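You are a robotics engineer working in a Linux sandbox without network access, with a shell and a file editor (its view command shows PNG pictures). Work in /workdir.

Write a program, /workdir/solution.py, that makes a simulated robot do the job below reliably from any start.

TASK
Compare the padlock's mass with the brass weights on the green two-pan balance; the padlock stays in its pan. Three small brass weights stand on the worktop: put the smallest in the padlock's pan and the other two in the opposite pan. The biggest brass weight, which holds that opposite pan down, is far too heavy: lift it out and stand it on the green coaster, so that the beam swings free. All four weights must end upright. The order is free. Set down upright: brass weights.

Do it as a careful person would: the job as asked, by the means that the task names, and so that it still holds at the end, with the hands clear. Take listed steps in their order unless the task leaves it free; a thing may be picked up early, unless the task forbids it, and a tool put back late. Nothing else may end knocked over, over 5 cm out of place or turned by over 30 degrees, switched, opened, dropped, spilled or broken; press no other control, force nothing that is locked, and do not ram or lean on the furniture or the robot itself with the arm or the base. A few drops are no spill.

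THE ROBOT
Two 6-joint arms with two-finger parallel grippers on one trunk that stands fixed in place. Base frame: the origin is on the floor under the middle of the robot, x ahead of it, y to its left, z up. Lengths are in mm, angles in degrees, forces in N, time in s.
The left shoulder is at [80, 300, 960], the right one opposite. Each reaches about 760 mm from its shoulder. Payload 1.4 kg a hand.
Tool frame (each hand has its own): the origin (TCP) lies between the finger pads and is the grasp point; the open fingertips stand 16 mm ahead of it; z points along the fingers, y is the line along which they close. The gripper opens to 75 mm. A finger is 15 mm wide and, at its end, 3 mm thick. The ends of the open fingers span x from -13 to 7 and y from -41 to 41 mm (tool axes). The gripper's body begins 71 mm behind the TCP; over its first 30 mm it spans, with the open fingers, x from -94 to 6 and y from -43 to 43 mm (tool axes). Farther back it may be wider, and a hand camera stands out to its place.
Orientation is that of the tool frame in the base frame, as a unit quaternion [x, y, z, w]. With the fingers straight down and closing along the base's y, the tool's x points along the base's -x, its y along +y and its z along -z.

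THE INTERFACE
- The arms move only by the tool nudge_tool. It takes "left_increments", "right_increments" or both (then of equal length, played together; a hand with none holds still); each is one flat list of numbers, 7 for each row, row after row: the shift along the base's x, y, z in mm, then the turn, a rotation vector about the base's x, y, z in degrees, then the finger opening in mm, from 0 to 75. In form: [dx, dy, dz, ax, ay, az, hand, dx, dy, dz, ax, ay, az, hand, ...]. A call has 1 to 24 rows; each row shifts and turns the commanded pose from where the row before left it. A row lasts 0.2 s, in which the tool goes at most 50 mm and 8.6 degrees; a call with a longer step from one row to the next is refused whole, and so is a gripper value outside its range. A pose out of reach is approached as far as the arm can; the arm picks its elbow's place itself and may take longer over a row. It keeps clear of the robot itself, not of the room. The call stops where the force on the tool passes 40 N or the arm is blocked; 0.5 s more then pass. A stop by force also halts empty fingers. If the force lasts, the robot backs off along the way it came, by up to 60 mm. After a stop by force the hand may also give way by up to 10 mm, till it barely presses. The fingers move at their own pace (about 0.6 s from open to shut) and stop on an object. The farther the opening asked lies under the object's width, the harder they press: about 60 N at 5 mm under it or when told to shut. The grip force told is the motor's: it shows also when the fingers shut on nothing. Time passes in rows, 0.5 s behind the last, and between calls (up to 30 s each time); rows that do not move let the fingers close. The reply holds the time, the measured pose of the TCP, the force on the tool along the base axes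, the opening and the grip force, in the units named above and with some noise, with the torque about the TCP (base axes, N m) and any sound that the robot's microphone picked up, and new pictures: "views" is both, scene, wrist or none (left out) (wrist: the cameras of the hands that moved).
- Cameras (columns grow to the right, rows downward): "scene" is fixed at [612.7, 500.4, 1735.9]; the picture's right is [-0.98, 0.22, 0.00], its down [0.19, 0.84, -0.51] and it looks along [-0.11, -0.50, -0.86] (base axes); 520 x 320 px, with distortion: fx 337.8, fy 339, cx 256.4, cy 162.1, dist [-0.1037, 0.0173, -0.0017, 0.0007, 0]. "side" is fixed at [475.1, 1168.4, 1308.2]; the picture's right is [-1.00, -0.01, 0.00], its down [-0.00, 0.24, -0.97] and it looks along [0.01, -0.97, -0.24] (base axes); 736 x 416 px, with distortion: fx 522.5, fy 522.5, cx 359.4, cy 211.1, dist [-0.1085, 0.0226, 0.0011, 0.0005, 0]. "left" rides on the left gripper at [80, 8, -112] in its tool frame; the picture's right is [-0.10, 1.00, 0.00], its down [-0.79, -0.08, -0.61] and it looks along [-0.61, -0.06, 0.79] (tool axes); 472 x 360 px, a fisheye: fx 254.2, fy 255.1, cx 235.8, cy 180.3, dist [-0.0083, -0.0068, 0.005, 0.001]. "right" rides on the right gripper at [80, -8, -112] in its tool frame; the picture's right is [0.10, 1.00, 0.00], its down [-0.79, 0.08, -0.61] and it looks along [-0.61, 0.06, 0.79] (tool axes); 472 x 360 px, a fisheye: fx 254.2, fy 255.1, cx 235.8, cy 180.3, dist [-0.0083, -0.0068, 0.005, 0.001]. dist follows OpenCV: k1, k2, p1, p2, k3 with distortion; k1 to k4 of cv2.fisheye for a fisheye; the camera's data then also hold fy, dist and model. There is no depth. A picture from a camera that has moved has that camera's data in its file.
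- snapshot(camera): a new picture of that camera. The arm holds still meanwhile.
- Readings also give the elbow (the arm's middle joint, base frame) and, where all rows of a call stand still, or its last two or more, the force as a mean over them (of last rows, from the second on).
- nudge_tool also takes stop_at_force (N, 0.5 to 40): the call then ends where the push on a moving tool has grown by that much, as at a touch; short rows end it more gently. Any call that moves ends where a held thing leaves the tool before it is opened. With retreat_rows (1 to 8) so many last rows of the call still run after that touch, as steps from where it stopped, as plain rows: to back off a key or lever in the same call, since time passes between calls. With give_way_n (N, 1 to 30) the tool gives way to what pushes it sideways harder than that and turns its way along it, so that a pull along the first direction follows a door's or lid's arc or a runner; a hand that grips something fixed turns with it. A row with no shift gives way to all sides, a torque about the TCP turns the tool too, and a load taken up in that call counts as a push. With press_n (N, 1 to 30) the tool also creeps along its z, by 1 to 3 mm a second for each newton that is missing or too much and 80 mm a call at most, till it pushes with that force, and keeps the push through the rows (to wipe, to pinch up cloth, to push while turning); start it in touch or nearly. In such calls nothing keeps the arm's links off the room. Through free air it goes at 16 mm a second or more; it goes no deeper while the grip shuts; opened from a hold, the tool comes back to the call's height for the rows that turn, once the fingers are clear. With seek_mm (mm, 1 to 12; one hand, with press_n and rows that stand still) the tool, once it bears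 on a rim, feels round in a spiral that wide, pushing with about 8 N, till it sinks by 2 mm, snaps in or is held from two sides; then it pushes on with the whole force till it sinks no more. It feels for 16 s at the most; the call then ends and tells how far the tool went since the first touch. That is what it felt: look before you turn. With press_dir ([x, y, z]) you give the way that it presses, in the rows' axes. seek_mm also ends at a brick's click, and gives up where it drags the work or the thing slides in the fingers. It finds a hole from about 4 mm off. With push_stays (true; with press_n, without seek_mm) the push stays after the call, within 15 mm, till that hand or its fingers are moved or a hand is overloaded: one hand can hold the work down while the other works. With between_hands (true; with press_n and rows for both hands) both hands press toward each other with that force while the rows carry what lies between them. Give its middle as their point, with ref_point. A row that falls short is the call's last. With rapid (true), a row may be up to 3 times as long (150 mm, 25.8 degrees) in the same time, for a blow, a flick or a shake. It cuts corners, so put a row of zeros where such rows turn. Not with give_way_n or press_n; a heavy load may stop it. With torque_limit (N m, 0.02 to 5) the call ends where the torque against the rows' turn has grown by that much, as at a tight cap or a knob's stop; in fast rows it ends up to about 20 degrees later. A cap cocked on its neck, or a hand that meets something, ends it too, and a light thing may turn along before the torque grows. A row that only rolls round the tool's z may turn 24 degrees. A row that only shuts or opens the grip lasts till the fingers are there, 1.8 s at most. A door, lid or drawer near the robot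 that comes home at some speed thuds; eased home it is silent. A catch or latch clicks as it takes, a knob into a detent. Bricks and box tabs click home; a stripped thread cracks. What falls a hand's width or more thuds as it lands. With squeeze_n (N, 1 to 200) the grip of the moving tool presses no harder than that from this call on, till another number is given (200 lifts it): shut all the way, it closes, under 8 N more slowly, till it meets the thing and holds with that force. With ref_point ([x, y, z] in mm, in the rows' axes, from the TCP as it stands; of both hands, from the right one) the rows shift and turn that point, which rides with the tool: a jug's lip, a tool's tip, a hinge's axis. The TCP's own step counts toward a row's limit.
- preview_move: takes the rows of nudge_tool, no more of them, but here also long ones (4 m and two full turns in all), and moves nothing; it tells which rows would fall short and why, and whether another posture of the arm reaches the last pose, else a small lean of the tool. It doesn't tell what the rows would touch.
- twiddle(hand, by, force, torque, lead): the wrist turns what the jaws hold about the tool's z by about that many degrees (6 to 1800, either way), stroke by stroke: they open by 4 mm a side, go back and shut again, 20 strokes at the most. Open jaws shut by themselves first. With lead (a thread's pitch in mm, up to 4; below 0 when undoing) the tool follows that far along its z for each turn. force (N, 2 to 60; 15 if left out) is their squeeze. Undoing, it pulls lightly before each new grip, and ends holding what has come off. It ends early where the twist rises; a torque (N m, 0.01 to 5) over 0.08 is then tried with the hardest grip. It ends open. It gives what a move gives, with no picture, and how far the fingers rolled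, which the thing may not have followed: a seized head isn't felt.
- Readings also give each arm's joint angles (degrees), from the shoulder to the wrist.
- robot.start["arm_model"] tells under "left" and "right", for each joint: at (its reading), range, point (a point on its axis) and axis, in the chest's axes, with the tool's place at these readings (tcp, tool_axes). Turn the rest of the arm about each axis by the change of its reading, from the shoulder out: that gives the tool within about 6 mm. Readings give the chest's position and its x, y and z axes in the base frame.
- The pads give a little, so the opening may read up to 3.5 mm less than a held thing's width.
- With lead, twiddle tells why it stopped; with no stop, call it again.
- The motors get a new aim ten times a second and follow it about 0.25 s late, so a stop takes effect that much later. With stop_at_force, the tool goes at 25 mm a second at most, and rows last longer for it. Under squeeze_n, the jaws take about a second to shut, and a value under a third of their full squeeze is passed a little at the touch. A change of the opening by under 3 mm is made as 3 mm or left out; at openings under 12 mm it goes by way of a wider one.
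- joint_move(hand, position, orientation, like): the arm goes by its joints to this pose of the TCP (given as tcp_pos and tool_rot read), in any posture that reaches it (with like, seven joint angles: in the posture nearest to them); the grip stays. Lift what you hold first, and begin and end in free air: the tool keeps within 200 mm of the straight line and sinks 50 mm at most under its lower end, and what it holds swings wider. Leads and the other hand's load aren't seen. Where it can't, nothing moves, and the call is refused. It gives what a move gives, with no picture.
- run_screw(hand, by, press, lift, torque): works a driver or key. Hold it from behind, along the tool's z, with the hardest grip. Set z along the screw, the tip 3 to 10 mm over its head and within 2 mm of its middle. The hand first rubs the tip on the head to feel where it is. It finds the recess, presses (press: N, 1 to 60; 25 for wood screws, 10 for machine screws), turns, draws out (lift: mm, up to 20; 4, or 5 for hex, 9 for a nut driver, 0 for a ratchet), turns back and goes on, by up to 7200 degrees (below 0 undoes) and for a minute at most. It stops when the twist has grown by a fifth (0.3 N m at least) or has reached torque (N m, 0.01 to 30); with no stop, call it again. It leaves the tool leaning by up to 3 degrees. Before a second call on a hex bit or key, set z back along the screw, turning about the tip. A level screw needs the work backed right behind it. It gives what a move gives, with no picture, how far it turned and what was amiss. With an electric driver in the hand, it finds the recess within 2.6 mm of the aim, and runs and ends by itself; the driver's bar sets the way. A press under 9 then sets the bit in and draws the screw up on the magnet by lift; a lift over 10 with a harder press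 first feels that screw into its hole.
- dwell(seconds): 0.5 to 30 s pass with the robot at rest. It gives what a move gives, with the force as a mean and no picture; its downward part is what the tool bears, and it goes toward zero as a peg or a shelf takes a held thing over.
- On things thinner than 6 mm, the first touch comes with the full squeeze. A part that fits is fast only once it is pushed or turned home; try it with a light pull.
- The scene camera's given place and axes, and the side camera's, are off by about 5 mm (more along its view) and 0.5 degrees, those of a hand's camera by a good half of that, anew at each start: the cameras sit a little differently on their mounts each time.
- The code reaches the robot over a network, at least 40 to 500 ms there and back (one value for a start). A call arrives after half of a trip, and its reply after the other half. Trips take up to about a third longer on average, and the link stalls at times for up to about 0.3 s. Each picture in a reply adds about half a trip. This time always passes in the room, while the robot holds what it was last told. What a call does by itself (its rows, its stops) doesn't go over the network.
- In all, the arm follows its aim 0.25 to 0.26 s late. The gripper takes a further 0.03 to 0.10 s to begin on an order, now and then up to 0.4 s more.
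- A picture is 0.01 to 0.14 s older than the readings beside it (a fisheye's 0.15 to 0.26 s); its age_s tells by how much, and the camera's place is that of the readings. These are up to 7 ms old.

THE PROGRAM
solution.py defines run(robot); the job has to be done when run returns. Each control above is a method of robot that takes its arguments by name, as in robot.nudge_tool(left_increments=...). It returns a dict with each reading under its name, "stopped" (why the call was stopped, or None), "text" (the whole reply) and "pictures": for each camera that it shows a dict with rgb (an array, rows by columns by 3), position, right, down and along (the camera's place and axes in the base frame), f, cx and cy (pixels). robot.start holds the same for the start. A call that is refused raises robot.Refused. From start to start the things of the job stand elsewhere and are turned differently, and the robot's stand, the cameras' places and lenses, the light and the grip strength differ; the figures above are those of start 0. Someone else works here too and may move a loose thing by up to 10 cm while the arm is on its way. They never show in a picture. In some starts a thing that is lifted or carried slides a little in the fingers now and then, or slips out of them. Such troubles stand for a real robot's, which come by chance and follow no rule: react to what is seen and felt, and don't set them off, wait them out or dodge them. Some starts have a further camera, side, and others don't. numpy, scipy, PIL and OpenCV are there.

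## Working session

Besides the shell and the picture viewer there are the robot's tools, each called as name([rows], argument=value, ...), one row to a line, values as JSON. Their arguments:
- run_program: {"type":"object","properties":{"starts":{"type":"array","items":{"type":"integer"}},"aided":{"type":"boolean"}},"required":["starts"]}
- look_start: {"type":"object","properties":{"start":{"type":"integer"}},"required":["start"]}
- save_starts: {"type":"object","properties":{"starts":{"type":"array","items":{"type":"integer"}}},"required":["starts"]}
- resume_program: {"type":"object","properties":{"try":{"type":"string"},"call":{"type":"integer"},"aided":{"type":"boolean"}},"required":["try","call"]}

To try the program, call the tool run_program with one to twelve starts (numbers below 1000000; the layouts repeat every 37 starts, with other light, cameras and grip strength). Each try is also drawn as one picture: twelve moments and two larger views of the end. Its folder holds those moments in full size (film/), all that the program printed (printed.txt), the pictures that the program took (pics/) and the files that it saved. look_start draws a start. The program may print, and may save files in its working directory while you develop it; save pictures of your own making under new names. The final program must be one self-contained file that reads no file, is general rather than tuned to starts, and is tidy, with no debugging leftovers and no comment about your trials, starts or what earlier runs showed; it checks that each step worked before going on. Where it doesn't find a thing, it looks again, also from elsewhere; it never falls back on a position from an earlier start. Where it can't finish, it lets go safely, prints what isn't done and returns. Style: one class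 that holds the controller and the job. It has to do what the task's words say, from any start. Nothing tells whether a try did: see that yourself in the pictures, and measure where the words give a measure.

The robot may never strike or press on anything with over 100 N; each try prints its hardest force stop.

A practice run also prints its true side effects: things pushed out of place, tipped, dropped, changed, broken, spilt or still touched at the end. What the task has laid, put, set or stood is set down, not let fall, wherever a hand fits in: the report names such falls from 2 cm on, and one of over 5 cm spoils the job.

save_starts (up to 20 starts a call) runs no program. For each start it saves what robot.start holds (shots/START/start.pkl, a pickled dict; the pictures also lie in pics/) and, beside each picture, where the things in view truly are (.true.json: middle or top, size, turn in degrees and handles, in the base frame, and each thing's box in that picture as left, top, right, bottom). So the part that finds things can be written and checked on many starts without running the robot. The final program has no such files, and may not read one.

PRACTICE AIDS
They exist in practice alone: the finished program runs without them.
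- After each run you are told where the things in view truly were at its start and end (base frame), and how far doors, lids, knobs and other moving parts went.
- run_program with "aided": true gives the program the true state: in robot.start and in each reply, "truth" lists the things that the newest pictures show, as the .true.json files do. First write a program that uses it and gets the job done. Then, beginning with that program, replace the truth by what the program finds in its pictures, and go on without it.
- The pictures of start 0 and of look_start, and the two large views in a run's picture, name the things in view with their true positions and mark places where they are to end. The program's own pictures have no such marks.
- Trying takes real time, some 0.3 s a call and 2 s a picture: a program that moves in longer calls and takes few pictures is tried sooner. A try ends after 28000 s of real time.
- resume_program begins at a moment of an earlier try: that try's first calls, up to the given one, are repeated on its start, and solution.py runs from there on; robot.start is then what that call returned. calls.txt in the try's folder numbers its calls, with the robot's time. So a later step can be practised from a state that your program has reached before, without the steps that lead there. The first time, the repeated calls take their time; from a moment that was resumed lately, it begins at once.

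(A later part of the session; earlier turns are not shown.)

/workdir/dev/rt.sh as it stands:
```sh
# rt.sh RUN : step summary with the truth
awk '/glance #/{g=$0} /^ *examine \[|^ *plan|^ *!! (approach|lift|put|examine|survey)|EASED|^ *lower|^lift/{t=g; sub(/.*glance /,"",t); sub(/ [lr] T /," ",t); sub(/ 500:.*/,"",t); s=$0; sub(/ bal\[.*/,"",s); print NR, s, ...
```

run_program(starts=[404,406,407,408,409,410,411,412], aided=true)

```text
start 404: the program ran to its end; ended at 297 s after 166 calls; force stops 0; side effects: none; picture: runs/041_start404/film.png
truly, at the start (base frame, mm): 20 g brass weight middle [504.0, 40.0, 909.0], turned 42.0 degrees; left balance pan top [680.0, 99.0, 1012.0], turned -90.0 degrees; 100 g brass weight middle [575.0, -240.0, 915.0], turned -137.0 degrees; right balance pan top [680.0, -99.0, 980.0], turned -90.0 degrees; 50 g brass weight middle [516.0, -207.0, 912.0], turned -30.0 degrees; 500 g brass weight middle [700.0, -99.0, 1006.0], turned 0.0 degrees; green coaster middle [547.0, 283.0, 902.0], turned -19.0 degrees; dishwasher start button middle [508.0, -212.0, 783.0], slid to -0.0 (shut 0.0, open 2.0); dishwasher power button middle [508.0, 126.0, 783.0], slid to -0.0 (shut 0.0, open 2.0); dishwasher program dial middle [499.0, 67.0, 789.0], turned to 0.0 degrees (shut 0.0, open 240.0); black patterned coffee saucer middle [713.0, 310.0, 908.0], turned 0.0 degrees; black patterned coffee cup middle [720.0, 313.0, 931.0], turned 19.0 degrees; right balance pan middle [680.0, -99.0, 982.0], turned to -9.0 degrees (shut -12.0, open 12.0); left balance pan middle [680.0, 99.0, 1013.0], turned to -9.0 degrees (shut -12.0, open 12.0); padlock middle [695.0, 96.0, 1019.0], turned 0.0 degrees; two-pan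 balance middle [680.0, 0.0, 967.0], turned -90.0 degrees
truly, at the end (base frame, mm): 20 g brass weight middle [658.0, 105.0, 1005.0], turned 67.0 degrees; left balance pan top [680.0, 100.0, 996.0], turned -90.0 degrees; 100 g brass weight middle [695.0, -120.0, 1011.0], turned -129.0 degrees; right balance pan top [680.0, -100.0, 996.0], turned -90.0 degrees; 50 g brass weight middle [655.0, -107.0, 1008.0], turned -24.0 degrees; 500 g brass weight middle [547.0, 284.0, 931.0], turned 70.0 degrees; green coaster middle [547.0, 283.0, 902.0], turned -19.0 degrees; dishwasher start button middle [508.0, -212.0, 783.0], slid to -0.0 (shut 0.0, open 2.0); black patterned coffee cup middle [720.0, 313.0, 931.0], turned 19.0 degrees; black patterned coffee saucer middle [713.0, 310.0, 908.0], turned 0.0 degrees; dishwasher power button middle [508.0, 126.0, 783.0], slid to -0.0 (shut 0.0, open 2.0); right balance pan middle [680.0, -100.0, 997.0], turned to 0.0 degrees (shut -12.0, open 12.0); left balance pan middle [680.0, 100.0, 997.0], turned to 0.0 degrees (shut -12.0, open 12.0); dishwasher program dial middle [499.0, 67.0, 789.0], turned to 0.0 degrees (shut 0.0, open 240.0); padlock middle [695.0, 98.0, 1003.0], turned 0.0 degrees; water glass middle [730.0, 590.0, 963.0], turned 25.0 degrees
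truly, parts that move: dishwasher start button slides from 0 (shut) to 2 (open) mm: -0 at the start, -0 to -0 on the way, -0 at the end; dishwasher power button slides from 0 (shut) to 2 (open) mm: -0 at the start, -0 to -0 on the way, -0 at the end; dishwasher program dial turns from 0 (shut) to 240 (open) degrees: 0 at the start, 0 to 0 on the way, 0 at the end; right balance pan turns from -12 (shut) to 12 (open) degrees: -9 at the start, -9 to -9 on the way, -9 at the end; left balance pan turns from -12 (shut) to 12 (open) degrees: -9 at the start, -9 to -9 on the way, -9 at the end; balance beam turns from -9 (shut) to 9 (open) degrees: 9 at the start, -9 to 9 on the way, -0 at the end; coffee machine button slides from 0 (shut) to 3 (open) mm: -0 at the start, -0 to -0 on the way, -0 at the end; right balance pan turns from -12 (shut) to 12 (open) degrees: 9 at the start, 9 to 9 on the way, 9 at the end

start 406: the program ran to its end; ended at 308 s after 144 calls; force stops 0; side effects: none; picture: runs/041_start406/film.png
truly, at the start (base frame, mm): 20 g brass weight middle [612.0, 25.0, 909.0], turned -177.0 degrees; left balance pan top [680.0, 49.0, 1012.0], turned -90.0 degrees; 100 g brass weight middle [598.0, -150.0, 915.0], turned -90.0 degrees; right balance pan top [680.0, -149.0, 980.0], turned -90.0 degrees; 50 g brass weight middle [566.0, -98.0, 912.0], turned -86.0 degrees; 500 g brass weight middle [700.0, -149.0, 1006.0], turned 0.0 degrees; green coaster middle [541.0, 170.0, 902.0], turned -108.0 degrees; dishwasher start button middle [508.0, -262.0, 783.0], slid to -0.0 (shut 0.0, open 2.0); dishwasher power button middle [508.0, 76.0, 783.0], slid to -0.0 (shut 0.0, open 2.0); black patterned coffee saucer middle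 [713.0, 260.0, 908.0], turned 0.0 degrees; dishwasher program dial middle [499.0, 17.0, 789.0], turned to -0.0 degrees (shut 0.0, open 240.0); black patterned coffee cup middle [720.0, 263.0, 931.0], turned 19.0 degrees; right balance pan middle [680.0, -149.0, 982.0], turned to -9.0 degrees (shut -12.0, open 12.0); two-pan balance middle [680.0, -50.0, 967.0], turned -90.0 degrees; balance beam middle [680.0, -50.0, 965.0], turned to 9.0 degrees (shut -9.0, open 9.0); corner drawer middle [717.0, 492.0, 765.0], slid to 0.0 (shut 0.0, open 379.0)
truly, at the end (base frame, mm): 20 g brass weight middle [658.0, 56.0, 1005.0], turned 157.0 degrees; left balance pan top [680.0, 50.0, 996.0], turned -90.0 degrees; 100 g brass weight middle [693.0, -170.0, 1011.0], turned -85.0 degrees; right balance pan top [680.0, -150.0, 996.0], turned -90.0 degrees; 50 g brass weight middle [656.0, -158.0, 1008.0], turned -94.0 degrees; 500 g brass weight middle [542.0, 174.0, 931.0], turned 41.0 degrees; green coaster middle [541.0, 170.0, 902.0], turned -108.0 degrees; dishwasher start button middle [508.0, -262.0, 783.0], slid to -0.0 (shut 0.0, open 2.0); black patterned coffee cup middle [720.0, 263.0, 931.0], turned 19.0 degrees; black patterned coffee saucer middle [713.0, 260.0, 908.0], turned 0.0 degrees; right balance pan middle [680.0, -150.0, 997.0], turned to -0.0 degrees (shut -12.0, open 12.0); dishwasher power button middle [508.0, 76.0, 783.0], slid to -0.0 (shut 0.0, open 2.0); water glass middle [730.0, 540.0, 963.0], turned 25.0 degrees; left balance pan middle [680.0, 50.0, 997.0], turned to -0.0 degrees (shut -12.0, open 12.0); dishwasher program dial middle [499.0, 17.0, 789.0], turned to -0.0 degrees (shut 0.0, open 240.0); balance beam middle [680.0, -50.0, 965.0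], turned to 0.0 degrees (shut -9.0, open 9.0)
truly, parts that move: dishwasher start button slides from 0 (shut) to 2 (open) mm: -0 at the start, -0 to -0 on the way, -0 at the end; dishwasher power button slides from 0 (shut) to 2 (open) mm: -0 at the start, -0 to -0 on the way, -0 at the end; dishwasher program dial turns from 0 (shut) to 240 (open) degrees: -0 at the start, -0 to -0 on the way, -0 at the end; right balance pan turns from -12 (shut) to 12 (open) degrees: -9 at the start, -9 to -9 on the way, -9 at the end; balance beam turns from -9 (shut) to 9 (open) degrees: 9 at the start, -9 to 9 on the way, 0 at the end; corner drawer slides from 0 (shut) to 379 (open) mm: 0 at the start, 0 to 0 on the way, 0 at the end; left balance pan turns from -12 (shut) to 12 (open) degrees: -9 at the start, -9 to -9 on the way, -9 at the end; coffee machine button slides from 0 (shut) to 3 (open) mm: -0 at the start, -0 to -0 on the way, -0 at the end

start 407: the program ran to its end; ended at 268 s after 149 calls; force stops 0; side effects: none; picture: runs/041_start407/film.png
truly, at the start (base frame, mm): 20 g brass weight middle [541.0, 33.0, 909.0], turned -29.0 degrees; left balance pan top [680.0, 99.0, 1012.0], turned -90.0 degrees; 100 g brass weight middle [602.0, -222.0, 915.0], turned -81.0 degrees; right balance pan top [680.0, -99.0, 980.0], turned -90.0 degrees; 50 g brass weight middle [566.0, -22.0, 912.0], turned -48.0 degrees; 500 g brass weight middle [700.0, -99.0, 1006.0], turned 0.0 degrees; green coaster middle [541.0, 260.0, 902.0], turned 16.0 degrees; dishwasher start button middle [508.0, -212.0, 783.0], slid to -0.0 (shut 0.0, open 2.0); dishwasher power button middle [508.0, 126.0, 783.0], slid to -0.0 (shut 0.0, open 2.0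); dishwasher program dial middle [499.0, 67.0, 789.0], turned to -0.0 degrees (shut 0.0, open 240.0); black patterned coffee saucer middle [713.0, 310.0, 908.0], turned 0.0 degrees; black patterned coffee cup middle [720.0, 313.0, 931.0], turned 19.0 degrees; right balance pan middle [680.0, -99.0, 982.0], turned to -9.0 degrees (shut -12.0, open 12.0); left balance pan middle [680.0, 99.0, 1013.0], turned to -9.0 degrees (shut -12.0, open 12.0); padlock middle [695.0, 96.0, 1019.0], turned 0.0 degrees; two-pan balance middle [680.0, 0.0, 967.0], turned -90.0 degrees
truly, at the end (base frame, mm): 20 g brass weight middle [657.0, 109.0, 1005.0], turned -18.0 degrees; left balance pan top [680.0, 100.0, 996.0], turned -90.0 degrees; 100 g brass weight middle [694.0, -119.0, 1011.0], turned -63.0 degrees; right balance pan top [680.0, -100.0, 996.0], turned -90.0 degrees; 50 g brass weight middle [655.0, -108.0, 1008.0], turned -59.0 degrees; 500 g brass weight middle [540.0, 264.0, 931.0], turned 31.0 degrees; green coaster middle [541.0, 260.0, 902.0], turned 15.0 degrees; dishwasher start button middle [508.0, -212.0, 783.0], slid to -0.0 (shut 0.0, open 2.0); black patterned coffee cup middle [720.0, 313.0, 931.0], turned 19.0 degrees; black patterned coffee saucer middle [713.0, 310.0, 908.0], turned 0.0 degrees; dishwasher power button middle [508.0, 126.0, 783.0], slid to -0.0 (shut 0.0, open 2.0); left balance pan middle [680.0, 100.0, 997.0], turned to -0.1 degrees (shut -12.0, open 12.0); dishwasher program dial middle [499.0, 67.0, 789.0], turned to -0.0 degrees (shut 0.0, open 240.0); right balance pan middle [680.0, -100.0, 997.0], turned to -0.1 degrees (shut -12.0, open 12.0); padlock middle [695.0, 98.0, 1004.0], turned 0.0 degrees; water glass middle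 [730.0, 590.0, 963.0], turned 25.0 degrees
truly, parts that move: dishwasher start button slides from 0 (shut) to 2 (open) mm: -0 at the start, -0 to -0 on the way, -0 at the end; dishwasher power button slides from 0 (shut) to 2 (open) mm: -0 at the start, -0 to -0 on the way, -0 at the end; dishwasher program dial turns from 0 (shut) to 240 (open) degrees: -0 at the start, -0 to -0 on the way, -0 at the end; right balance pan turns from -12 (shut) to 12 (open) degrees: -9 at the start, -9 to -9 on the way, -9 at the end; left balance pan turns from -12 (shut) to 12 (open) degrees: -9 at the start, -9 to -9 on the way, -9 at the end; balance beam turns from -9 (shut) to 9 (open) degrees: 9 at the start, -9 to 9 on the way, 0.1 at the end; coffee machine button slides from 0 (shut) to 3 (open) mm: -0 at the start, -0 to -0 on the way, -0 at the end; right balance pan turns from -12 (shut) to 12 (open) degrees: 9 at the start, 9 to 9 on the way, 9 at the end

start 408: the program ran to its end; ended at 363 s after 201 calls; force stops 0; side effects: none; picture: runs/041_start408/film.png
truly, at the start (base frame, mm): 20 g brass weight middle [512.0, 153.0, 909.0], turned -44.0 degrees; left balance pan top [680.0, 99.0, 1012.0], turned -90.0 degrees; 100 g brass weight middle [623.0, -223.0, 915.0], turned 58.0 degrees; right balance pan top [680.0, -99.0, 980.0], turned -90.0 degrees; 50 g brass weight middle [575.0, -104.0, 912.0], turned -2.0 degrees; 500 g brass weight middle [700.0, -99.0, 1006.0], turned 0.0 degrees; green coaster middle [542.0, 277.0, 902.0], turned -88.0 degrees; dishwasher start button middle [508.0, -212.0, 783.0], slid to -0.0 (shut 0.0, open 2.0); dishwasher power button middle [508.0, 126.0, 783.0], slid to -0.0 (shut 0.0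, open 2.0); dishwasher program dial middle [499.0, 67.0, 789.0], turned to 0.0 degrees (shut 0.0, open 240.0); black patterned coffee saucer middle [713.0, 310.0, 908.0], turned 0.0 degrees; black patterned coffee cup middle [720.0, 313.0, 931.0], turned 19.0 degrees; right balance pan middle [680.0, -99.0, 982.0], turned to -9.0 degrees (shut -12.0, open 12.0); left balance pan middle [680.0, 99.0, 1013.0], turned to -9.0 degrees (shut -12.0, open 12.0); padlock middle [695.0, 96.0, 1019.0], turned 0.0 degrees; two-pan balance middle [680.0, 0.0, 967.0], turned -90.0 degrees
truly, at the end (base frame, mm): 20 g brass weight middle [657.0, 108.0, 1005.0], turned -39.0 degrees; left balance pan top [680.0, 100.0, 996.0], turned -90.0 degrees; 100 g brass weight middle [692.0, -121.0, 1011.0], turned 66.0 degrees; right balance pan top [680.0, -100.0, 996.0], turned -90.0 degrees; 50 g brass weight middle [656.0, -107.0, 1008.0], turned 6.0 degrees; 500 g brass weight middle [542.0, 279.0, 931.0], turned 46.0 degrees; green coaster middle [542.0, 277.0, 902.0], turned -88.0 degrees; dishwasher start button middle [508.0, -212.0, 783.0], slid to -0.0 (shut 0.0, open 2.0); black patterned coffee cup middle [720.0, 313.0, 931.0], turned 19.0 degrees; black patterned coffee saucer middle [713.0, 310.0, 908.0], turned 0.0 degrees; dishwasher power button middle [508.0, 126.0, 783.0], slid to -0.0 (shut 0.0, open 2.0); left balance pan middle [680.0, 100.0, 997.0], turned to -0.0 degrees (shut -12.0, open 12.0); dishwasher program dial middle [499.0, 67.0, 789.0], turned to 0.0 degrees (shut 0.0, open 240.0); right balance pan middle [680.0, -100.0, 997.0], turned to -0.0 degrees (shut -12.0, open 12.0); padlock middle [695.0, 98.0, 1004.0], turned 0.0 degrees; water glass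 middle [730.0, 590.0, 963.0], turned 25.0 degrees
truly, parts that move: dishwasher start button slides from 0 (shut) to 2 (open) mm: -0 at the start, -0 to -0 on the way, -0 at the end; dishwasher power button slides from 0 (shut) to 2 (open) mm: -0 at the start, -0 to -0 on the way, -0 at the end; dishwasher program dial turns from 0 (shut) to 240 (open) degrees: 0 at the start, 0 to 0 on the way, 0 at the end; right balance pan turns from -12 (shut) to 12 (open) degrees: -9 at the start, -9 to -9 on the way, -9 at the end; left balance pan turns from -12 (shut) to 12 (open) degrees: -9 at the start, -9 to -9 on the way, -9 at the end; balance beam turns from -9 (shut) to 9 (open) degrees: 9 at the start, -9 to 9 on the way, 0 at the end; coffee machine button slides from 0 (shut) to 3 (open) mm: -0 at the start, -0 to -0 on the way, -0 at the end; right balance pan turns from -12 (shut) to 12 (open) degrees: 9 at the start, 9 to 9 on the way, 9 at the end
Trouble: the 500 g weight slipped out.

start 409: the program ran to its end; ended at 309 s after 164 calls; force stops 0; side effects: none; picture: runs/041_start409/film.png
truly, at the start (base frame, mm): 20 g brass weight middle [554.0, 89.0, 909.0], turned -133.0 degrees; left balance pan top [680.0, 99.0, 1012.0], turned -90.0 degrees; 100 g brass weight middle [547.0, -104.0, 915.0], turned -134.0 degrees; right balance pan top [680.0, -99.0, 980.0], turned -90.0 degrees; 50 g brass weight middle [596.0, -126.0, 912.0], turned -115.0 degrees; 500 g brass weight middle [700.0, -99.0, 1006.0], turned 0.0 degrees; green coaster middle [545.0, 285.0, 902.0], turned -69.0 degrees; dishwasher start button middle [508.0, -212.0, 783.0], slid to -0.0 (shut 0.0, open 2.0); dishwasher power button middle [508.0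, 126.0, 783.0], slid to -0.0 (shut 0.0, open 2.0); dishwasher program dial middle [499.0, 67.0, 789.0], turned to -0.0 degrees (shut 0.0, open 240.0); black patterned coffee saucer middle [713.0, 310.0, 908.0], turned 0.0 degrees; black patterned coffee cup middle [720.0, 313.0, 931.0], turned 19.0 degrees; right balance pan middle [680.0, -99.0, 982.0], turned to -9.0 degrees (shut -12.0, open 12.0); left balance pan middle [680.0, 99.0, 1013.0], turned to -9.0 degrees (shut -12.0, open 12.0); padlock middle [695.0, 96.0, 1019.0], turned 0.0 degrees; two-pan balance middle [680.0, 0.0, 967.0], turned -90.0 degrees
truly, at the end (base frame, mm): 20 g brass weight middle [657.0, 106.0, 1005.0], turned -114.0 degrees; left balance pan top [680.0, 100.0, 996.0], turned -90.0 degrees; 100 g brass weight middle [695.0, -121.0, 1011.0], turned -146.0 degrees; right balance pan top [680.0, -100.0, 996.0], turned -90.0 degrees; 50 g brass weight middle [656.0, -107.0, 1008.0], turned -117.0 degrees; 500 g brass weight middle [544.0, 286.0, 931.0], turned 58.0 degrees; green coaster middle [545.0, 285.0, 902.0], turned -69.0 degrees; dishwasher start button middle [508.0, -212.0, 783.0], slid to -0.0 (shut 0.0, open 2.0); black patterned coffee cup middle [720.0, 313.0, 931.0], turned 19.0 degrees; black patterned coffee saucer middle [713.0, 310.0, 908.0], turned 0.0 degrees; dishwasher power button middle [508.0, 126.0, 783.0], slid to -0.0 (shut 0.0, open 2.0); right balance pan middle [680.0, -100.0, 997.0], turned to -0.0 degrees (shut -12.0, open 12.0); left balance pan middle [680.0, 100.0, 997.0], turned to -0.0 degrees (shut -12.0, open 12.0); dishwasher program dial middle [499.0, 67.0, 789.0], turned to -0.0 degrees (shut 0.0, open 240.0); padlock middle [695.0,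 98.0, 1003.0], turned 0.0 degrees; water glass middle [730.0, 590.0, 963.0], turned 25.0 degrees
truly, parts that move: dishwasher start button slides from 0 (shut) to 2 (open) mm: -0 at the start, -0 to -0 on the way, -0 at the end; dishwasher power button slides from 0 (shut) to 2 (open) mm: -0 at the start, -0 to -0 on the way, -0 at the end; dishwasher program dial turns from 0 (shut) to 240 (open) degrees: -0 at the start, -0 to -0 on the way, -0 at the end; right balance pan turns from -12 (shut) to 12 (open) degrees: -9 at the start, -9 to -9 on the way, -9 at the end; left balance pan turns from -12 (shut) to 12 (open) degrees: -9 at the start, -9 to -9 on the way, -9 at the end; balance beam turns from -9 (shut) to 9 (open) degrees: 9 at the start, -9 to 9 on the way, 0 at the end; coffee machine button slides from 0 (shut) to 3 (open) mm: -0 at the start, -0 to -0 on the way, -0 at the end; right balance pan turns from -12 (shut) to 12 (open) degrees: 9 at the start, 9 to 9 on the way, 9 at the end

start 410: the program ran to its end; ended at 287 s after 151 calls; force stops 0; side effects: none; picture: runs/041_start410/film.png
truly, at the start (base frame, mm): 20 g brass weight middle [516.0, -46.0, 909.0], turned 91.0 degrees; left balance pan top [680.0, 99.0, 1012.0], turned -90.0 degrees; 100 g brass weight middle [564.0, -117.0, 915.0], turned -138.0 degrees; right balance pan top [680.0, -99.0, 980.0], turned -90.0 degrees; 50 g brass weight middle [555.0, -38.0, 912.0], turned -126.0 degrees; 500 g brass weight middle [700.0, -99.0, 1006.0], turned 0.0 degrees; green coaster middle [548.0, 198.0, 902.0], turned -89.0 degrees; dishwasher start button middle [508.0, -212.0, 783.0], slid to -0.0 (shut 0.0, open 2.0); dishwasher power button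 middle [508.0, 126.0, 783.0], slid to -0.0 (shut 0.0, open 2.0); dishwasher program dial middle [499.0, 67.0, 789.0], turned to 0.0 degrees (shut 0.0, open 240.0); black patterned coffee saucer middle [713.0, 310.0, 908.0], turned 0.0 degrees; black patterned coffee cup middle [720.0, 313.0, 931.0], turned 19.0 degrees; right balance pan middle [680.0, -99.0, 982.0], turned to -9.0 degrees (shut -12.0, open 12.0); left balance pan middle [680.0, 99.0, 1013.0], turned to -9.0 degrees (shut -12.0, open 12.0); padlock middle [695.0, 96.0, 1019.0], turned 0.0 degrees; two-pan balance middle [680.0, 0.0, 967.0], turned -90.0 degrees
truly, at the end (base frame, mm): 20 g brass weight middle [657.0, 106.0, 1005.0], turned 98.0 degrees; left balance pan top [680.0, 100.0, 996.0], turned -90.0 degrees; 100 g brass weight middle [688.0, -119.0, 1011.0], turned -154.0 degrees; right balance pan top [680.0, -100.0, 996.0], turned -90.0 degrees; 50 g brass weight middle [653.0, -105.0, 1008.0], turned -150.0 degrees; 500 g brass weight middle [546.0, 200.0, 931.0], turned 23.0 degrees; green coaster middle [548.0, 198.0, 902.0], turned -89.0 degrees; dishwasher start button middle [508.0, -212.0, 783.0], slid to -0.0 (shut 0.0, open 2.0); black patterned coffee cup middle [720.0, 313.0, 931.0], turned 19.0 degrees; black patterned coffee saucer middle [713.0, 310.0, 908.0], turned 0.0 degrees; dishwasher power button middle [508.0, 126.0, 783.0], slid to -0.0 (shut 0.0, open 2.0); right balance pan middle [680.0, -100.0, 997.0], turned to -0.1 degrees (shut -12.0, open 12.0); left balance pan middle [680.0, 100.0, 997.0], turned to -0.1 degrees (shut -12.0, open 12.0); dishwasher program dial middle [499.0, 67.0, 789.0], turned to 0.0 degrees (shut 0.0, open 240.0); padlock middle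 [695.0, 98.0, 1004.0], turned 0.0 degrees; water glass middle [730.0, 590.0, 963.0], turned 25.0 degrees
truly, parts that move: dishwasher start button slides from 0 (shut) to 2 (open) mm: -0 at the start, -0 to -0 on the way, -0 at the end; dishwasher power button slides from 0 (shut) to 2 (open) mm: -0 at the start, -0 to -0 on the way, -0 at the end; dishwasher program dial turns from 0 (shut) to 240 (open) degrees: 0 at the start, 0 to 0 on the way, 0 at the end; right balance pan turns from -12 (shut) to 12 (open) degrees: -9 at the start, -9 to -9 on the way, -9 at the end; left balance pan turns from -12 (shut) to 12 (open) degrees: -9 at the start, -9 to -9 on the way, -9 at the end; balance beam turns from -9 (shut) to 9 (open) degrees: 9 at the start, -9 to 9 on the way, 0.1 at the end; coffee machine button slides from 0 (shut) to 3 (open) mm: -0 at the start, -0 to -0 on the way, -0 at the end; right balance pan turns from -12 (shut) to 12 (open) degrees: 9 at the start, 9 to 9 on the way, 9 at the end
Trouble: the 50 g weight doesn't stand where it was put.

start 411: the program ran to its end; ended at 271 s after 138 calls; force stops 0; side effects: none; picture: runs/041_start411/film.png
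truly, at the start (base frame, mm): 20 g brass weight middle [574.0, 41.0, 909.0], turned 130.0 degrees; left balance pan top [680.0, 99.0, 1012.0], turned -90.0 degrees; 100 g brass weight middle [650.0, -225.0, 915.0], turned 110.0 degrees; right balance pan top [680.0, -99.0, 980.0], turned -90.0 degrees; 50 g brass weight middle [529.0, -162.0, 912.0], turned -167.0 degrees; 500 g brass weight middle [700.0, -99.0, 1006.0], turned 0.0 degrees; green coaster middle [533.0, 260.0, 902.0], turned -1.0 degrees; dishwasher start button middle [508.0, -212.0, 783.0], slid to -0.0 (shut 0.0, open 2.0); dishwasher power button middle [508.0, 126.0, 783.0], slid to -0.0 (shut 0.0, open 2.0); dishwasher program dial middle [499.0, 67.0, 789.0], turned to 0.0 degrees (shut 0.0, open 240.0); black patterned coffee saucer middle [713.0, 310.0, 908.0], turned 0.0 degrees; black patterned coffee cup middle [720.0, 313.0, 931.0], turned 19.0 degrees; right balance pan middle [680.0, -99.0, 982.0], turned to -9.0 degrees (shut -12.0, open 12.0); left balance pan middle [680.0, 99.0, 1013.0], turned to -9.0 degrees (shut -12.0, open 12.0); padlock middle [695.0, 96.0, 1019.0], turned 0.0 degrees; two-pan balance middle [680.0, 0.0, 967.0], turned -90.0 degrees
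truly, at the end (base frame, mm): 20 g brass weight middle [658.0, 109.0, 1005.0], turned 127.0 degrees; left balance pan top [680.0, 100.0, 996.0], turned -90.0 degrees; 100 g brass weight middle [691.0, -120.0, 1011.0], turned 108.0 degrees; right balance pan top [680.0, -100.0, 996.0], turned -90.0 degrees; 50 g brass weight middle [655.0, -104.0, 1008.0], turned -164.0 degrees; 500 g brass weight middle [528.0, 268.0, 931.0], turned 32.0 degrees; green coaster middle [533.0, 260.0, 902.0], turned -1.0 degrees; dishwasher start button middle [508.0, -212.0, 783.0], slid to -0.0 (shut 0.0, open 2.0); black patterned coffee cup middle [720.0, 313.0, 931.0], turned 19.0 degrees; black patterned coffee saucer middle [713.0, 310.0, 908.0], turned 0.0 degrees; dishwasher power button middle [508.0, 126.0, 783.0], slid to -0.0 (shut 0.0, open 2.0); left balance pan middle [680.0, 100.0, 997.0], turned to -0.1 degrees (shut -12.0, open 12.0); dishwasher program dial middle [499.0, 67.0, 789.0], turned to 0.0 degrees (shut 0.0, open 240.0); right balance pan middle [680.0, -100.0, 997.0], turned to -0.1 degrees (shut -12.0, open 12.0); padlock middle [695.0, 98.0, 1004.0], turned 0.0 degrees; water glass middle [730.0, 590.0, 963.0], turned 25.0 degrees
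truly, parts that move: dishwasher start button slides from 0 (shut) to 2 (open) mm: -0 at the start, -0 to -0 on the way, -0 at the end; dishwasher power button slides from 0 (shut) to 2 (open) mm: -0 at the start, -0 to -0 on the way, -0 at the end; dishwasher program dial turns from 0 (shut) to 240 (open) degrees: 0 at the start, 0 to 0 on the way, 0 at the end; right balance pan turns from -12 (shut) to 12 (open) degrees: -9 at the start, -9 to -9 on the way, -9 at the end; left balance pan turns from -12 (shut) to 12 (open) degrees: -9 at the start, -9 to -9 on the way, -9 at the end; balance beam turns from -9 (shut) to 9 (open) degrees: 9 at the start, -9 to 9 on the way, 0.1 at the end; coffee machine button slides from 0 (shut) to 3 (open) mm: -0 at the start, -0 to -0 on the way, -0 at the end; right balance pan turns from -12 (shut) to 12 (open) degrees: 9 at the start, 9 to 9 on the way, 9 at the end

start 412: the program ran to its end; ended at 323 s after 153 calls; force stops 0; side effects: none; picture: runs/041_start412/film.png
truly, at the start (base frame, mm): 20 g brass weight middle [515.0, 117.0, 909.0], turned 50.0 degrees; left balance pan top [680.0, 99.0, 1012.0], turned -90.0 degrees; 100 g brass weight middle [686.0, -238.0, 915.0], turned -118.0 degrees; right balance pan top [680.0, -99.0, 980.0], turned -90.0 degrees; 50 g brass weight middle [576.0, -91.0, 912.0], turned -73.0 degrees; 500 g brass weight middle [700.0, -99.0, 1006.0], turned 0.0 degrees; green coaster middle [548.0, 252.0, 902.0], turned -138.0 degrees; dishwasher start button middle [508.0, -212.0, 783.0], slid to -0.0 (shut 0.0, open 2.0); dishwasher power button middle [508.0, 126.0, 783.0], slid to -0.0 (shut 0.0, open 2.0); dishwasher program dial middle [499.0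, 67.0, 789.0], turned to -0.0 degrees (shut 0.0, open 240.0); black patterned coffee saucer middle [713.0, 310.0, 908.0], turned 0.0 degrees; black patterned coffee cup middle [720.0, 313.0, 931.0], turned 19.0 degrees; right balance pan middle [680.0, -99.0, 982.0], turned to -9.0 degrees (shut -12.0, open 12.0); left balance pan middle [680.0, 99.0, 1013.0], turned to -9.0 degrees (shut -12.0, open 12.0); padlock middle [695.0, 96.0, 1019.0], turned 0.0 degrees; two-pan balance middle [680.0, 0.0, 967.0], turned -90.0 degrees
truly, at the end (base frame, mm): 20 g brass weight middle [654.0, 108.0, 1005.0], turned 69.0 degrees; left balance pan top [680.0, 100.0, 996.0], turned -90.0 degrees; 100 g brass weight middle [694.0, -120.0, 1011.0], turned -107.0 degrees; right balance pan top [680.0, -100.0, 996.0], turned -90.0 degrees; 50 g brass weight middle [655.0, -106.0, 1008.0], turned -64.0 degrees; 500 g brass weight middle [554.0, 265.0, 931.0], turned 25.0 degrees; green coaster middle [548.0, 252.0, 902.0], turned -138.0 degrees; dishwasher start button middle [508.0, -212.0, 783.0], slid to -0.0 (shut 0.0, open 2.0); black patterned coffee cup middle [720.0, 313.0, 931.0], turned 19.0 degrees; black patterned coffee saucer middle [713.0, 310.0, 908.0], turned 0.0 degrees; dishwasher power button middle [508.0, 126.0, 783.0], slid to -0.0 (shut 0.0, open 2.0); left balance pan middle [680.0, 100.0, 997.0], turned to -0.0 degrees (shut -12.0, open 12.0); dishwasher program dial middle [499.0, 67.0, 789.0], turned to -0.0 degrees (shut 0.0, open 240.0); right balance pan middle [680.0, -100.0, 997.0], turned to -0.0 degrees (shut -12.0, open 12.0); padlock middle [695.0, 98.0, 1004.0], turned 0.0 degrees; water glass middle [730.0, 590.0, 963.0], turned 25.0 degrees
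truly, parts that move: dishwasher start button slides from 0 (shut) to 2 (open) mm: -0 at the start, -0 to -0 on the way, -0 at the end; dishwasher power button slides from 0 (shut) to 2 (open) mm: -0 at the start, -0 to -0 on the way, -0 at the end; dishwasher program dial turns from 0 (shut) to 240 (open) degrees: -0 at the start, -0 to -0 on the way, -0 at the end; right balance pan turns from -12 (shut) to 12 (open) degrees: -9 at the start, -9 to -9 on the way, -9 at the end; left balance pan turns from -12 (shut) to 12 (open) degrees: -9 at the start, -9 to -9 on the way, -9 at the end; balance beam turns from -9 (shut) to 9 (open) degrees: 9 at the start, -9 to 9 on the way, 0 at the end; coffee machine button slides from 0 (shut) to 3 (open) mm: -0 at the start, -0 to -0 on the way, -0 at the end; right balance pan turns from -12 (shut) to 12 (open) degrees: 9 at the start, 9 to 9 on the way, 9 at the end
Trouble: the 100 g weight is not where it was.
Trouble: the 100 g weight is not where it was.
```

```bash
cd /workdir && cmp src.py dev/src_v10.py && wc src.py && sh dev/rt.sh 041_start412 | head -80
```

```text
 1371  8986 75327 src.py
32 plan 500 right t76 az5 sl0.5 m9.8 coaster | #12 20:515,117,900,0 100:686,-238,900,0 50:576,-91,900,0
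60 lift right 500 | #26 20:515,117,900,0 100:686,-238,900,0 50:576,-91,900,0
83 lower [567.2 266.4 924.4] | #34 20:515,117,900,0 100:686,-238,900,0 50:576,-91,900,0
96 plan 20 left t56 az-21 sl0.5 m11.8 left pan | #44 20:515,117,900,0 100:686,-238,900,0 50:576,-91,900,0
119 lift left 20 | #54 20:515,117,900,0 100:686,-238,900,0 50:576,-91,900,0
145 lower [662.3 113. 1001.2] | #62 20:634,108,1020,1 100:686,-238,900,0 50:576,-91,900,0
158 plan 100 right t52 az6 sl0.5 m11.8 right pan | #73 20:654,107,980,0 100:686,-238,900,0 50:576,-91,900,0
168 !! approach ('the 100 g weight is not where it was') | #77 20:654,107,980,0 100:686,-238,900,0 50:576,-91,900,0
182 plan 100 right t52 az6 sl0.5 m11.8 right pan | #82 20:654,107,980,0 100:686,-238,900,0 50:576,-91,900,0
197 !! approach ('the 100 g weight is not where it was') | #88 20:654,107,980,0 100:736,-239,900,0 50:576,-91,900,0
213 plan 100 right t54 az6 sl0.5 m10.0 right pan | #94 20:654,107,980,0 100:736,-239,900,0 50:576,-91,900,0
236 lift right 100 | #104 20:654,107,980,0 100:736,-239,900,0 50:576,-91,900,0
262 lower [701.8 -116.3 1030.8] | #113 20:654,107,980,0 100:669,-122,1049,3 50:576,-91,900,0
274 plan 50 right t52 az22 sl0.5 m11.8 right pan | #121 20:654,107,980,0 100:694,-119,1012,0 50:576,-91,900,0
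297 lift right 50 | #131 20:654,107,980,0 100:694,-119,1012,0 50:576,-91,900,0
324 lower [669.4 -101. 1030.5] | #140 20:654,107,980,0 100:694,-119,1012,0 50:635,-111,1047,0
```

```bash
cd /workdir && sh dev/rt.sh 041_start410 | head -60; ls runs | tail -20
```

```text
32 plan 500 right t72 az-8 sl0.5 m9.5 coaster | #12 20:516,-46,900,0 100:564,-117,900,0 50:555,-38,900,0
53 lift right 500 | #21 20:516,-46,900,0 100:564,-117,900,0 50:555,-38,900,0
76 lower [544. 186.5 928.5] | #29 20:516,-46,900,0 100:564,-117,900,0 50:555,-38,900,0
89 plan 20 left t52 az-26 sl0.5 m11.1 left pan | #39 20:516,-46,900,0 100:564,-117,900,0 50:555,-38,900,0
116 lift left 20 | #51 20:516,-46,900,0 100:564,-117,900,0 50:555,-38,900,0
140 lower [651.1 99.2 999.8] | #59 20:632,108,1017,1 100:564,-117,900,0 50:555,-38,900,0
153 plan 100 right t56 az19 sl0.5 m11.8 right pan | #68 20:657,105,980,0 100:564,-117,900,0 50:555,-38,900,0
176 lift right 100 | #78 20:657,105,980,0 100:564,-117,900,0 50:555,-38,900,0
205 lower [684.6 -128.4 1030.9] | #88 20:657,105,980,0 100:669,-121,1043,7 50:555,-38,900,0
217 plan 50 right t56 az27 sl0.5 m11.8 right pan | #98 20:657,105,980,0 100:688,-118,1012,0 50:555,-38,900,0
250 lift right 50 | #114 20:657,105,980,0 100:688,-118,1012,0 50:555,-38,900,0
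277 lower [649.1 -115. 1028.8] | #123 20:657,105,980,0 100:688,-118,1012,0 50:636,-110,1047,5
297 !! put ("the 50 g weight doesn't stand where it was put") | #134 20:657,106,996,0 100:688,-119,996,0 50:653,-105,996,0
037_start331
038_start401
038_start402
038_start403
038_start404
038_start405
038_start406
039_start403
039_start404
039_start405
039_start406
040_start405
041_start404
041_start406
041_start407
041_start408
041_start409
041_start410
041_start411
041_start412
```

```bash
cd /workdir && grep -n "" runs/041_start412/log.txt | sed -n 150,215p | cut -c1-220
```

```text
150: #70 140s set_fingers l 2 [661.7 111.3 1001.8] w 29.4 f [2. -0. 2.] 
151: move [661.7 111.3 1011.8]
152:  #71 142s glide l 5 [662.8 110.9 1007.9] w 29.4 f [-1. 1. 1.] 
153: move [643.9 112.6 1045.9]
154:  #72 144s glide l 8 [643.7 111.6 1041.4] w 29.4 f [2. -0. -1.] 
155: glance #73 l T 20:654,107,980,0 100:686,-238,900,0 50:576,-91,900,0 500:554,265,905,0
156: look #73 l True 0.54/6 sh[0.3 4.8 15.2] sk[1.5 -4.5 -0.8] sw-15.5
157: track True [0.47] 20 [669.5 114.1] shz13.4
158:plan 100 right t52 az6 sl0.5 m11.8 right pan bal[697.2  6.1  0. -15.5]
159:approach right 100
160: move [370. 350. 1050.]
161:  #74 151s glide l 21 [370.1 350.3 1055.2] w 29.4 f [2. 0. 2.] 
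162: #75 153s set_fingers r 2 [370.2 -349.9 1056.7] w 48.3 f [-1. 0. -1.] 
163: move [655.6 -234.6 999.9]
164:  #76 157s glide r 18 [655.2 -233.5 1006.1] w 48.3 f [-6. -0. -1.] 
165: glance #77 r T 20:654,107,980,0 100:686,-238,900,0 50:576,-91,900,0 500:554,265,905,0
166: look #77 r False 0.4/3 sh[16.3  2.4 -16.9] sk[1.6 2.8 2.5] sw-15.5
167: track False [0.4] 100 [691. -235.6] shz-16.9
168: !! approach RuntimeError('the 100 g weight is not where it was')
169:survey 100
170: move [370. -350. 1050.]
171:  #78 163s glide r 18 [370.4 -350.7 1051.9] w 48.3 f [1. -0. 1.] 
172: move [480. 160. 1110.]
173:  #79 166s glide l 14 [478.  159.5 1109.4] w 29.4 f [-4. 2. -3.] 
174: glance #80 l T 20:654,107,980,0 100:686,-238,900,0 50:576,-91,900,0 500:554,265,905,0
175: look #80 l True 0.64/6 sh[0.3 -1.7 19.8] sk[0.4 -5.3 -0.6] sw-15.7
176: move [465. 180. 1070.]
177:  #81 170s glide l 8 [465.5 180.4 1069.2] w 29.4 f [-5. 2. -2.] 
178: glance #82 l T 20:654,107,980,0 100:686,-238,900,0 50:576,-91,900,0 500:554,265,905,0
179: look #82 l True 0.55/1 sh[3.3 -3.3 13.5] sk[0.9 -5.4 -0.8] sw-15.7
180: scan_worktop [0.42, 1.0, 0.99] 500:coaster[568.9 272.7] 20:left pan[669.5 114.1] 100:worktop[702.8 -231.5] 50:worktop[590.9 -86.7] c[563.1 260.1]
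181: scan_worktop [0.85, 0.75, 1.0, 0.9] 500:coaster[564. 272.] 20:left pan[669.5 114.1] 100:worktop[702.9 -230.6] 50:worktop[591.3 -86.7] c[557. 258.9]
182:plan 100 right t52 az6 sl0.5 m11.8 right pan bal[697.2  6.1  0. -15.7]
183:approach right 100
184: move [370. 350. 1050.]
185:  #83 176s glide l 12 [372.  348.3 1051.6] w 29.4 f [3. -0. 3.] 
186: #84 177s set_fingers r 2 [369.8 -350.8 1051.4] w 48.3 f [1. 1. 1.] 
187: move [657.5 -235.5 999.9]
188:  #85 181s glide r 18 [658.2 -234.7 998.6] w 48.3 f [-6. -0. -1.] 
189: glance #86 r T 20:654,107,980,0 100:686,-238,900,0 50:576,-91,900,0 500:554,265,905,0
190: look #86 r True 0.48/2 sh[15.9 0.6 -8.1] sk[1.1 2.5 3.4] sw-15.7
191: scan_worktop [1.0, 0.69] 500:coaster[564. 272.] 20:left pan[669.5 114.1] 100:worktop[702.3 -236.3] 50:worktop[591.3 -86.7] c[557. 258.9]
192: track True [1.0] 100 [706.4 -235.8] shz-5.6
193: move [681.8 -238.2 957.9]
194:  #87 185s glide r 8 [680.5 -239.2 956.5] w 48.3 f [-6. -0. -1.] 
195: glance #88 r T 20:654,107,980,0 100:736,-239,900,0 50:576,-91,900,0 500:554,265,905,0
196: track False [0.24] 100 [706.4 -235.8] shz-5.6
197: !! approach RuntimeError('the 100 g weight is not where it was')
198:move [645.8 -242.7 1026.5]
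199: #89 189s glide r 12 [648.2 -242.8 1026.5] w 48.3 f [1. 0. -3.] 
200:survey 100
201: move [370. -350. 1050.]
202:  #90 193s glide r 17 [368.7 -347.6 1054.2] w 48.3 f [3. 2. 2.] 
203: move [480. 160. 1110.]
204:  #91 197s glide l 14 [480.  160.6 1108.4] w 29.4 f [-3. 2. -3.] 
205: glance #92 l T 20:654,107,980,0 100:736,-239,900,0 50:576,-91,900,0 500:554,265,905,0
206: look #92 l True 0.62/6 sh[-0. -1. 19.6] sk[0.2 -5.4 -0.7] sw-15.7
207: move [465. 180. 1070.]
208:  #93 200s glide l 8 [461.9 181.1 1070.2] w 29.4 f [-0. -0. -0.] 
209: glance #94 l T 20:654,107,980,0 100:736,-239,900,0 50:576,-91,900,0 500:554,265,905,0
210: look #94 l True 0.58/1 sh[3.2 -3.5 12.7] sk[0.9 -5.5 -0.8] sw-15.7
211: scan_worktop [0.38, 1.0, 0.91] 500:coaster[564. 272.] 20:left pan[669.5 114.1] 100:worktop[753.2 -231.2] 50:worktop[590.8 -86.1] c[557. 258.9]
212: scan_worktop [0.85, 0.75, 1.0, 0.92] 500:coaster[563.8 271.8] 20:left pan[669.5 114.1] 100:worktop[753.3 -230.9] 50:worktop[590.7 -85.9] c[557. 258.8]
213:plan 100 right t54 az6 sl0.5 m10.0 right pan bal[697.2  6.1  0. -15.7]
214:approach right 100
215: move [370. 350. 1050.]
```

```bash
cd /workdir && grep -n "" runs/041_start410/log.txt | sed -n 270,330p | cut -c1-220
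```

```text
270: glance #123 r T 20:657,105,980,0 100:688,-118,1012,0 50:636,-110,1047,5 500:546,200,905,0
271: look #123 r True 0.54/1 sh[-1.8 -8.7 5.2] sk[-0.3 -1.  1.2] sw-15.7
272: measure_hold [0.79] [8.3 0.3 17.3] up53.0
273: move [649.1 -115. 1039.8]
274:  #124 232s glide r 7 [649.1 -113.4 1040.8] w 19.2 f [-6. -3. -4.] 
275: trim [649.1 -115. 1038.8]
276:  #125 233s trim r 3 [649.5 -114.9 1040.7] w 19.2 f [-2. -0. -1.] 
277: lower [649.1 -115. 1028.8]
278:  #126 235s glide r 7 [649.1 -115.9 1026.4] w 19.2 f [6. 4. 3.] 
279: #127 237s set_fingers r 2 [648.5 -114.9 1025.7] w 35.3 f [1. 1. -1.] 
280: move [648.5 -114.9 1035.7]
281:  #128 239s glide r 5 [650.3 -115.5 1035.9] w 35.3 f [-5. -2. -3.] 
282: move [631.4 -117.3 1073.9]
283:  #129 241s glide r 8 [633.1 -116.3 1077. ] w 35.3 f [2. 0. -2.] 
284: glance #130 r T 20:657,106,996,0 100:688,-119,996,0 50:653,-105,996,0 500:546,200,905,0
285: look #130 r True 0.6/6 sh[-1.3 -6.9 4.9] sk[-0.3 -0.9 1.1] sw0.2
286: track False [0.27] 50 [658.9 -114.7] shz4.9
287: move [625.7 -115.3 1092.8]
288:  #131 244s glide r 5 [625.4 -115.4 1091.2] w 35.3 f [1. -1. -2.] 
289: glance #132 r T 20:657,106,996,0 100:688,-119,996,0 50:653,-105,996,0 500:546,200,905,0
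290: look #132 r True 0.6/6 sh[-1.4 -6.9 5.3] sk[-0.3 -0.9 1.2] sw0.3
291: track False [0.23] 50 [658.9 -114.7] shz5.3
292: move [617.3 -116.1 1107.8]
293:  #133 246s glide r 5 [615.5 -116.3 1108.9] w 35.3 f [-2. -1. -4.] 
294: glance #134 r T 20:657,106,996,0 100:688,-119,996,0 50:653,-105,996,0 500:546,200,905,0
295: look #134 r True 0.66/6 sh[-3.9 -5.9 5.5] sk[-0. -1.4 1.2] sw0.3
296: track False [0.25] 50 [658.9 -114.7] shz5.5
297: !! put RuntimeError("the 50 g weight doesn't stand where it was put")
298:survey 50
299: move [370. -350. 1050.]
300:  #135 252s glide r 20 [370.3 -350.2 1057.8] w 35.3 f [2. 2. 1.] 
301:  #136 253s glide r 3 [368.9 -349.7 1053.7] w 35.3 f [-1. 0. 0.] 
302: move [480. 160. 1110.]
303:  #137 257s glide l 14 [482.9 161.2 1109.7] w 29.4 f [-3. 2. -3.] 
304: glance #138 l T 20:657,106,996,0 100:688,-119,996,0 50:653,-105,996,0 500:546,200,905,0
305: look #138 l True 0.63/6 sh[-1.1 -3.3 -10.6] sk[-1.  4.4 0.2] sw0.3
306: move [465. 180. 1070.]
307:  #139 260s glide l 8 [464.8 178.5 1070.4] w 29.4 f [-3. 2. -4.] 
308: glance #140 l T 20:657,106,996,0 100:688,-119,996,0 50:653,-105,996,0 500:546,200,905,0
309: look #140 l True 0.58/1 sh[-4.1 -4.4 -6.1] sk[-0.7 4. -0. ] sw0.3
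310: scan_worktop [0.22] 500:coaster[547.4 192.7] 20:left pan[662.1 97.5] 100:right pan[696.1 -125.7] 50:None c[549.9 192.5]
311: scan_worktop [0.86, 0.57] 500:coaster[547.4 192.7] 20:left pan[662.1 97.5] 100:right pan[696.1 -125.7] 50:None c[547.8 190.1]
312: move [370. 350. 1050.]
313:  #141 264s glide l 12 [370.3 350.5 1050.6] w 29.4 f [3. -1. 0.] 
314: move [480. -160. 1110.]
315:  #142 268s glide r 14 [481.2 -160.2 1108.1] w 35.3 f [-4. -1. -2.] 
316: glance #143 r T 20:657,106,996,0 100:688,-119,996,0 50:653,-105,996,0 500:546,200,905,0
317: look #143 r True 0.62/6 sh[-4.3 -7.3 7. ] sk[0.1 -1.4 1.2] sw0.3
318: move [465. -180. 1070.]
319:  #144 272s glide r 8 [464.2 -179.7 1069.4] w 35.3 f [-8. -2. -7.] 
320: glance #145 r T 20:657,106,996,0 100:688,-119,996,0 50:653,-105,996,0 500:546,200,905,0
321: look #145 r True 0.65/1 sh[-2.3 -6.1 7.1] sk[0. -1.3 1.2] sw0.3
322: scan_worktop [0.84, 0.79] 500:coaster[547. 192.7] 20:left pan[662.1 97.5] 100:right pan[696.1 -125.7] 50:None c[550.3 193.8]
323: scan_worktop [0.83, 0.9] 500:coaster[547.6 192.6] 20:left pan[662.1 97.5] 100:right pan[696.1 -125.7] 50:None c[550.9 193.9]
324: find_in_pan False [0.41] 50 [658.9 -114.7]
325:inspect 
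326: move [370. -350. 1050.]
327:  #146 276s glide r 12 [369.3 -349.7 1052.1] w 35.3 f [3. -0. 2.] 
328: move [480. 160. 1110.]
329:  #147 279s glide l 14 [479.5 160.3 1107.3] w 29.4 f [1. 0. 1.] 
330: glance #148 l T 20:657,106,996,0 100:688,-119,996,0 50:653,-105,996,0 500:546,200,905,0
```

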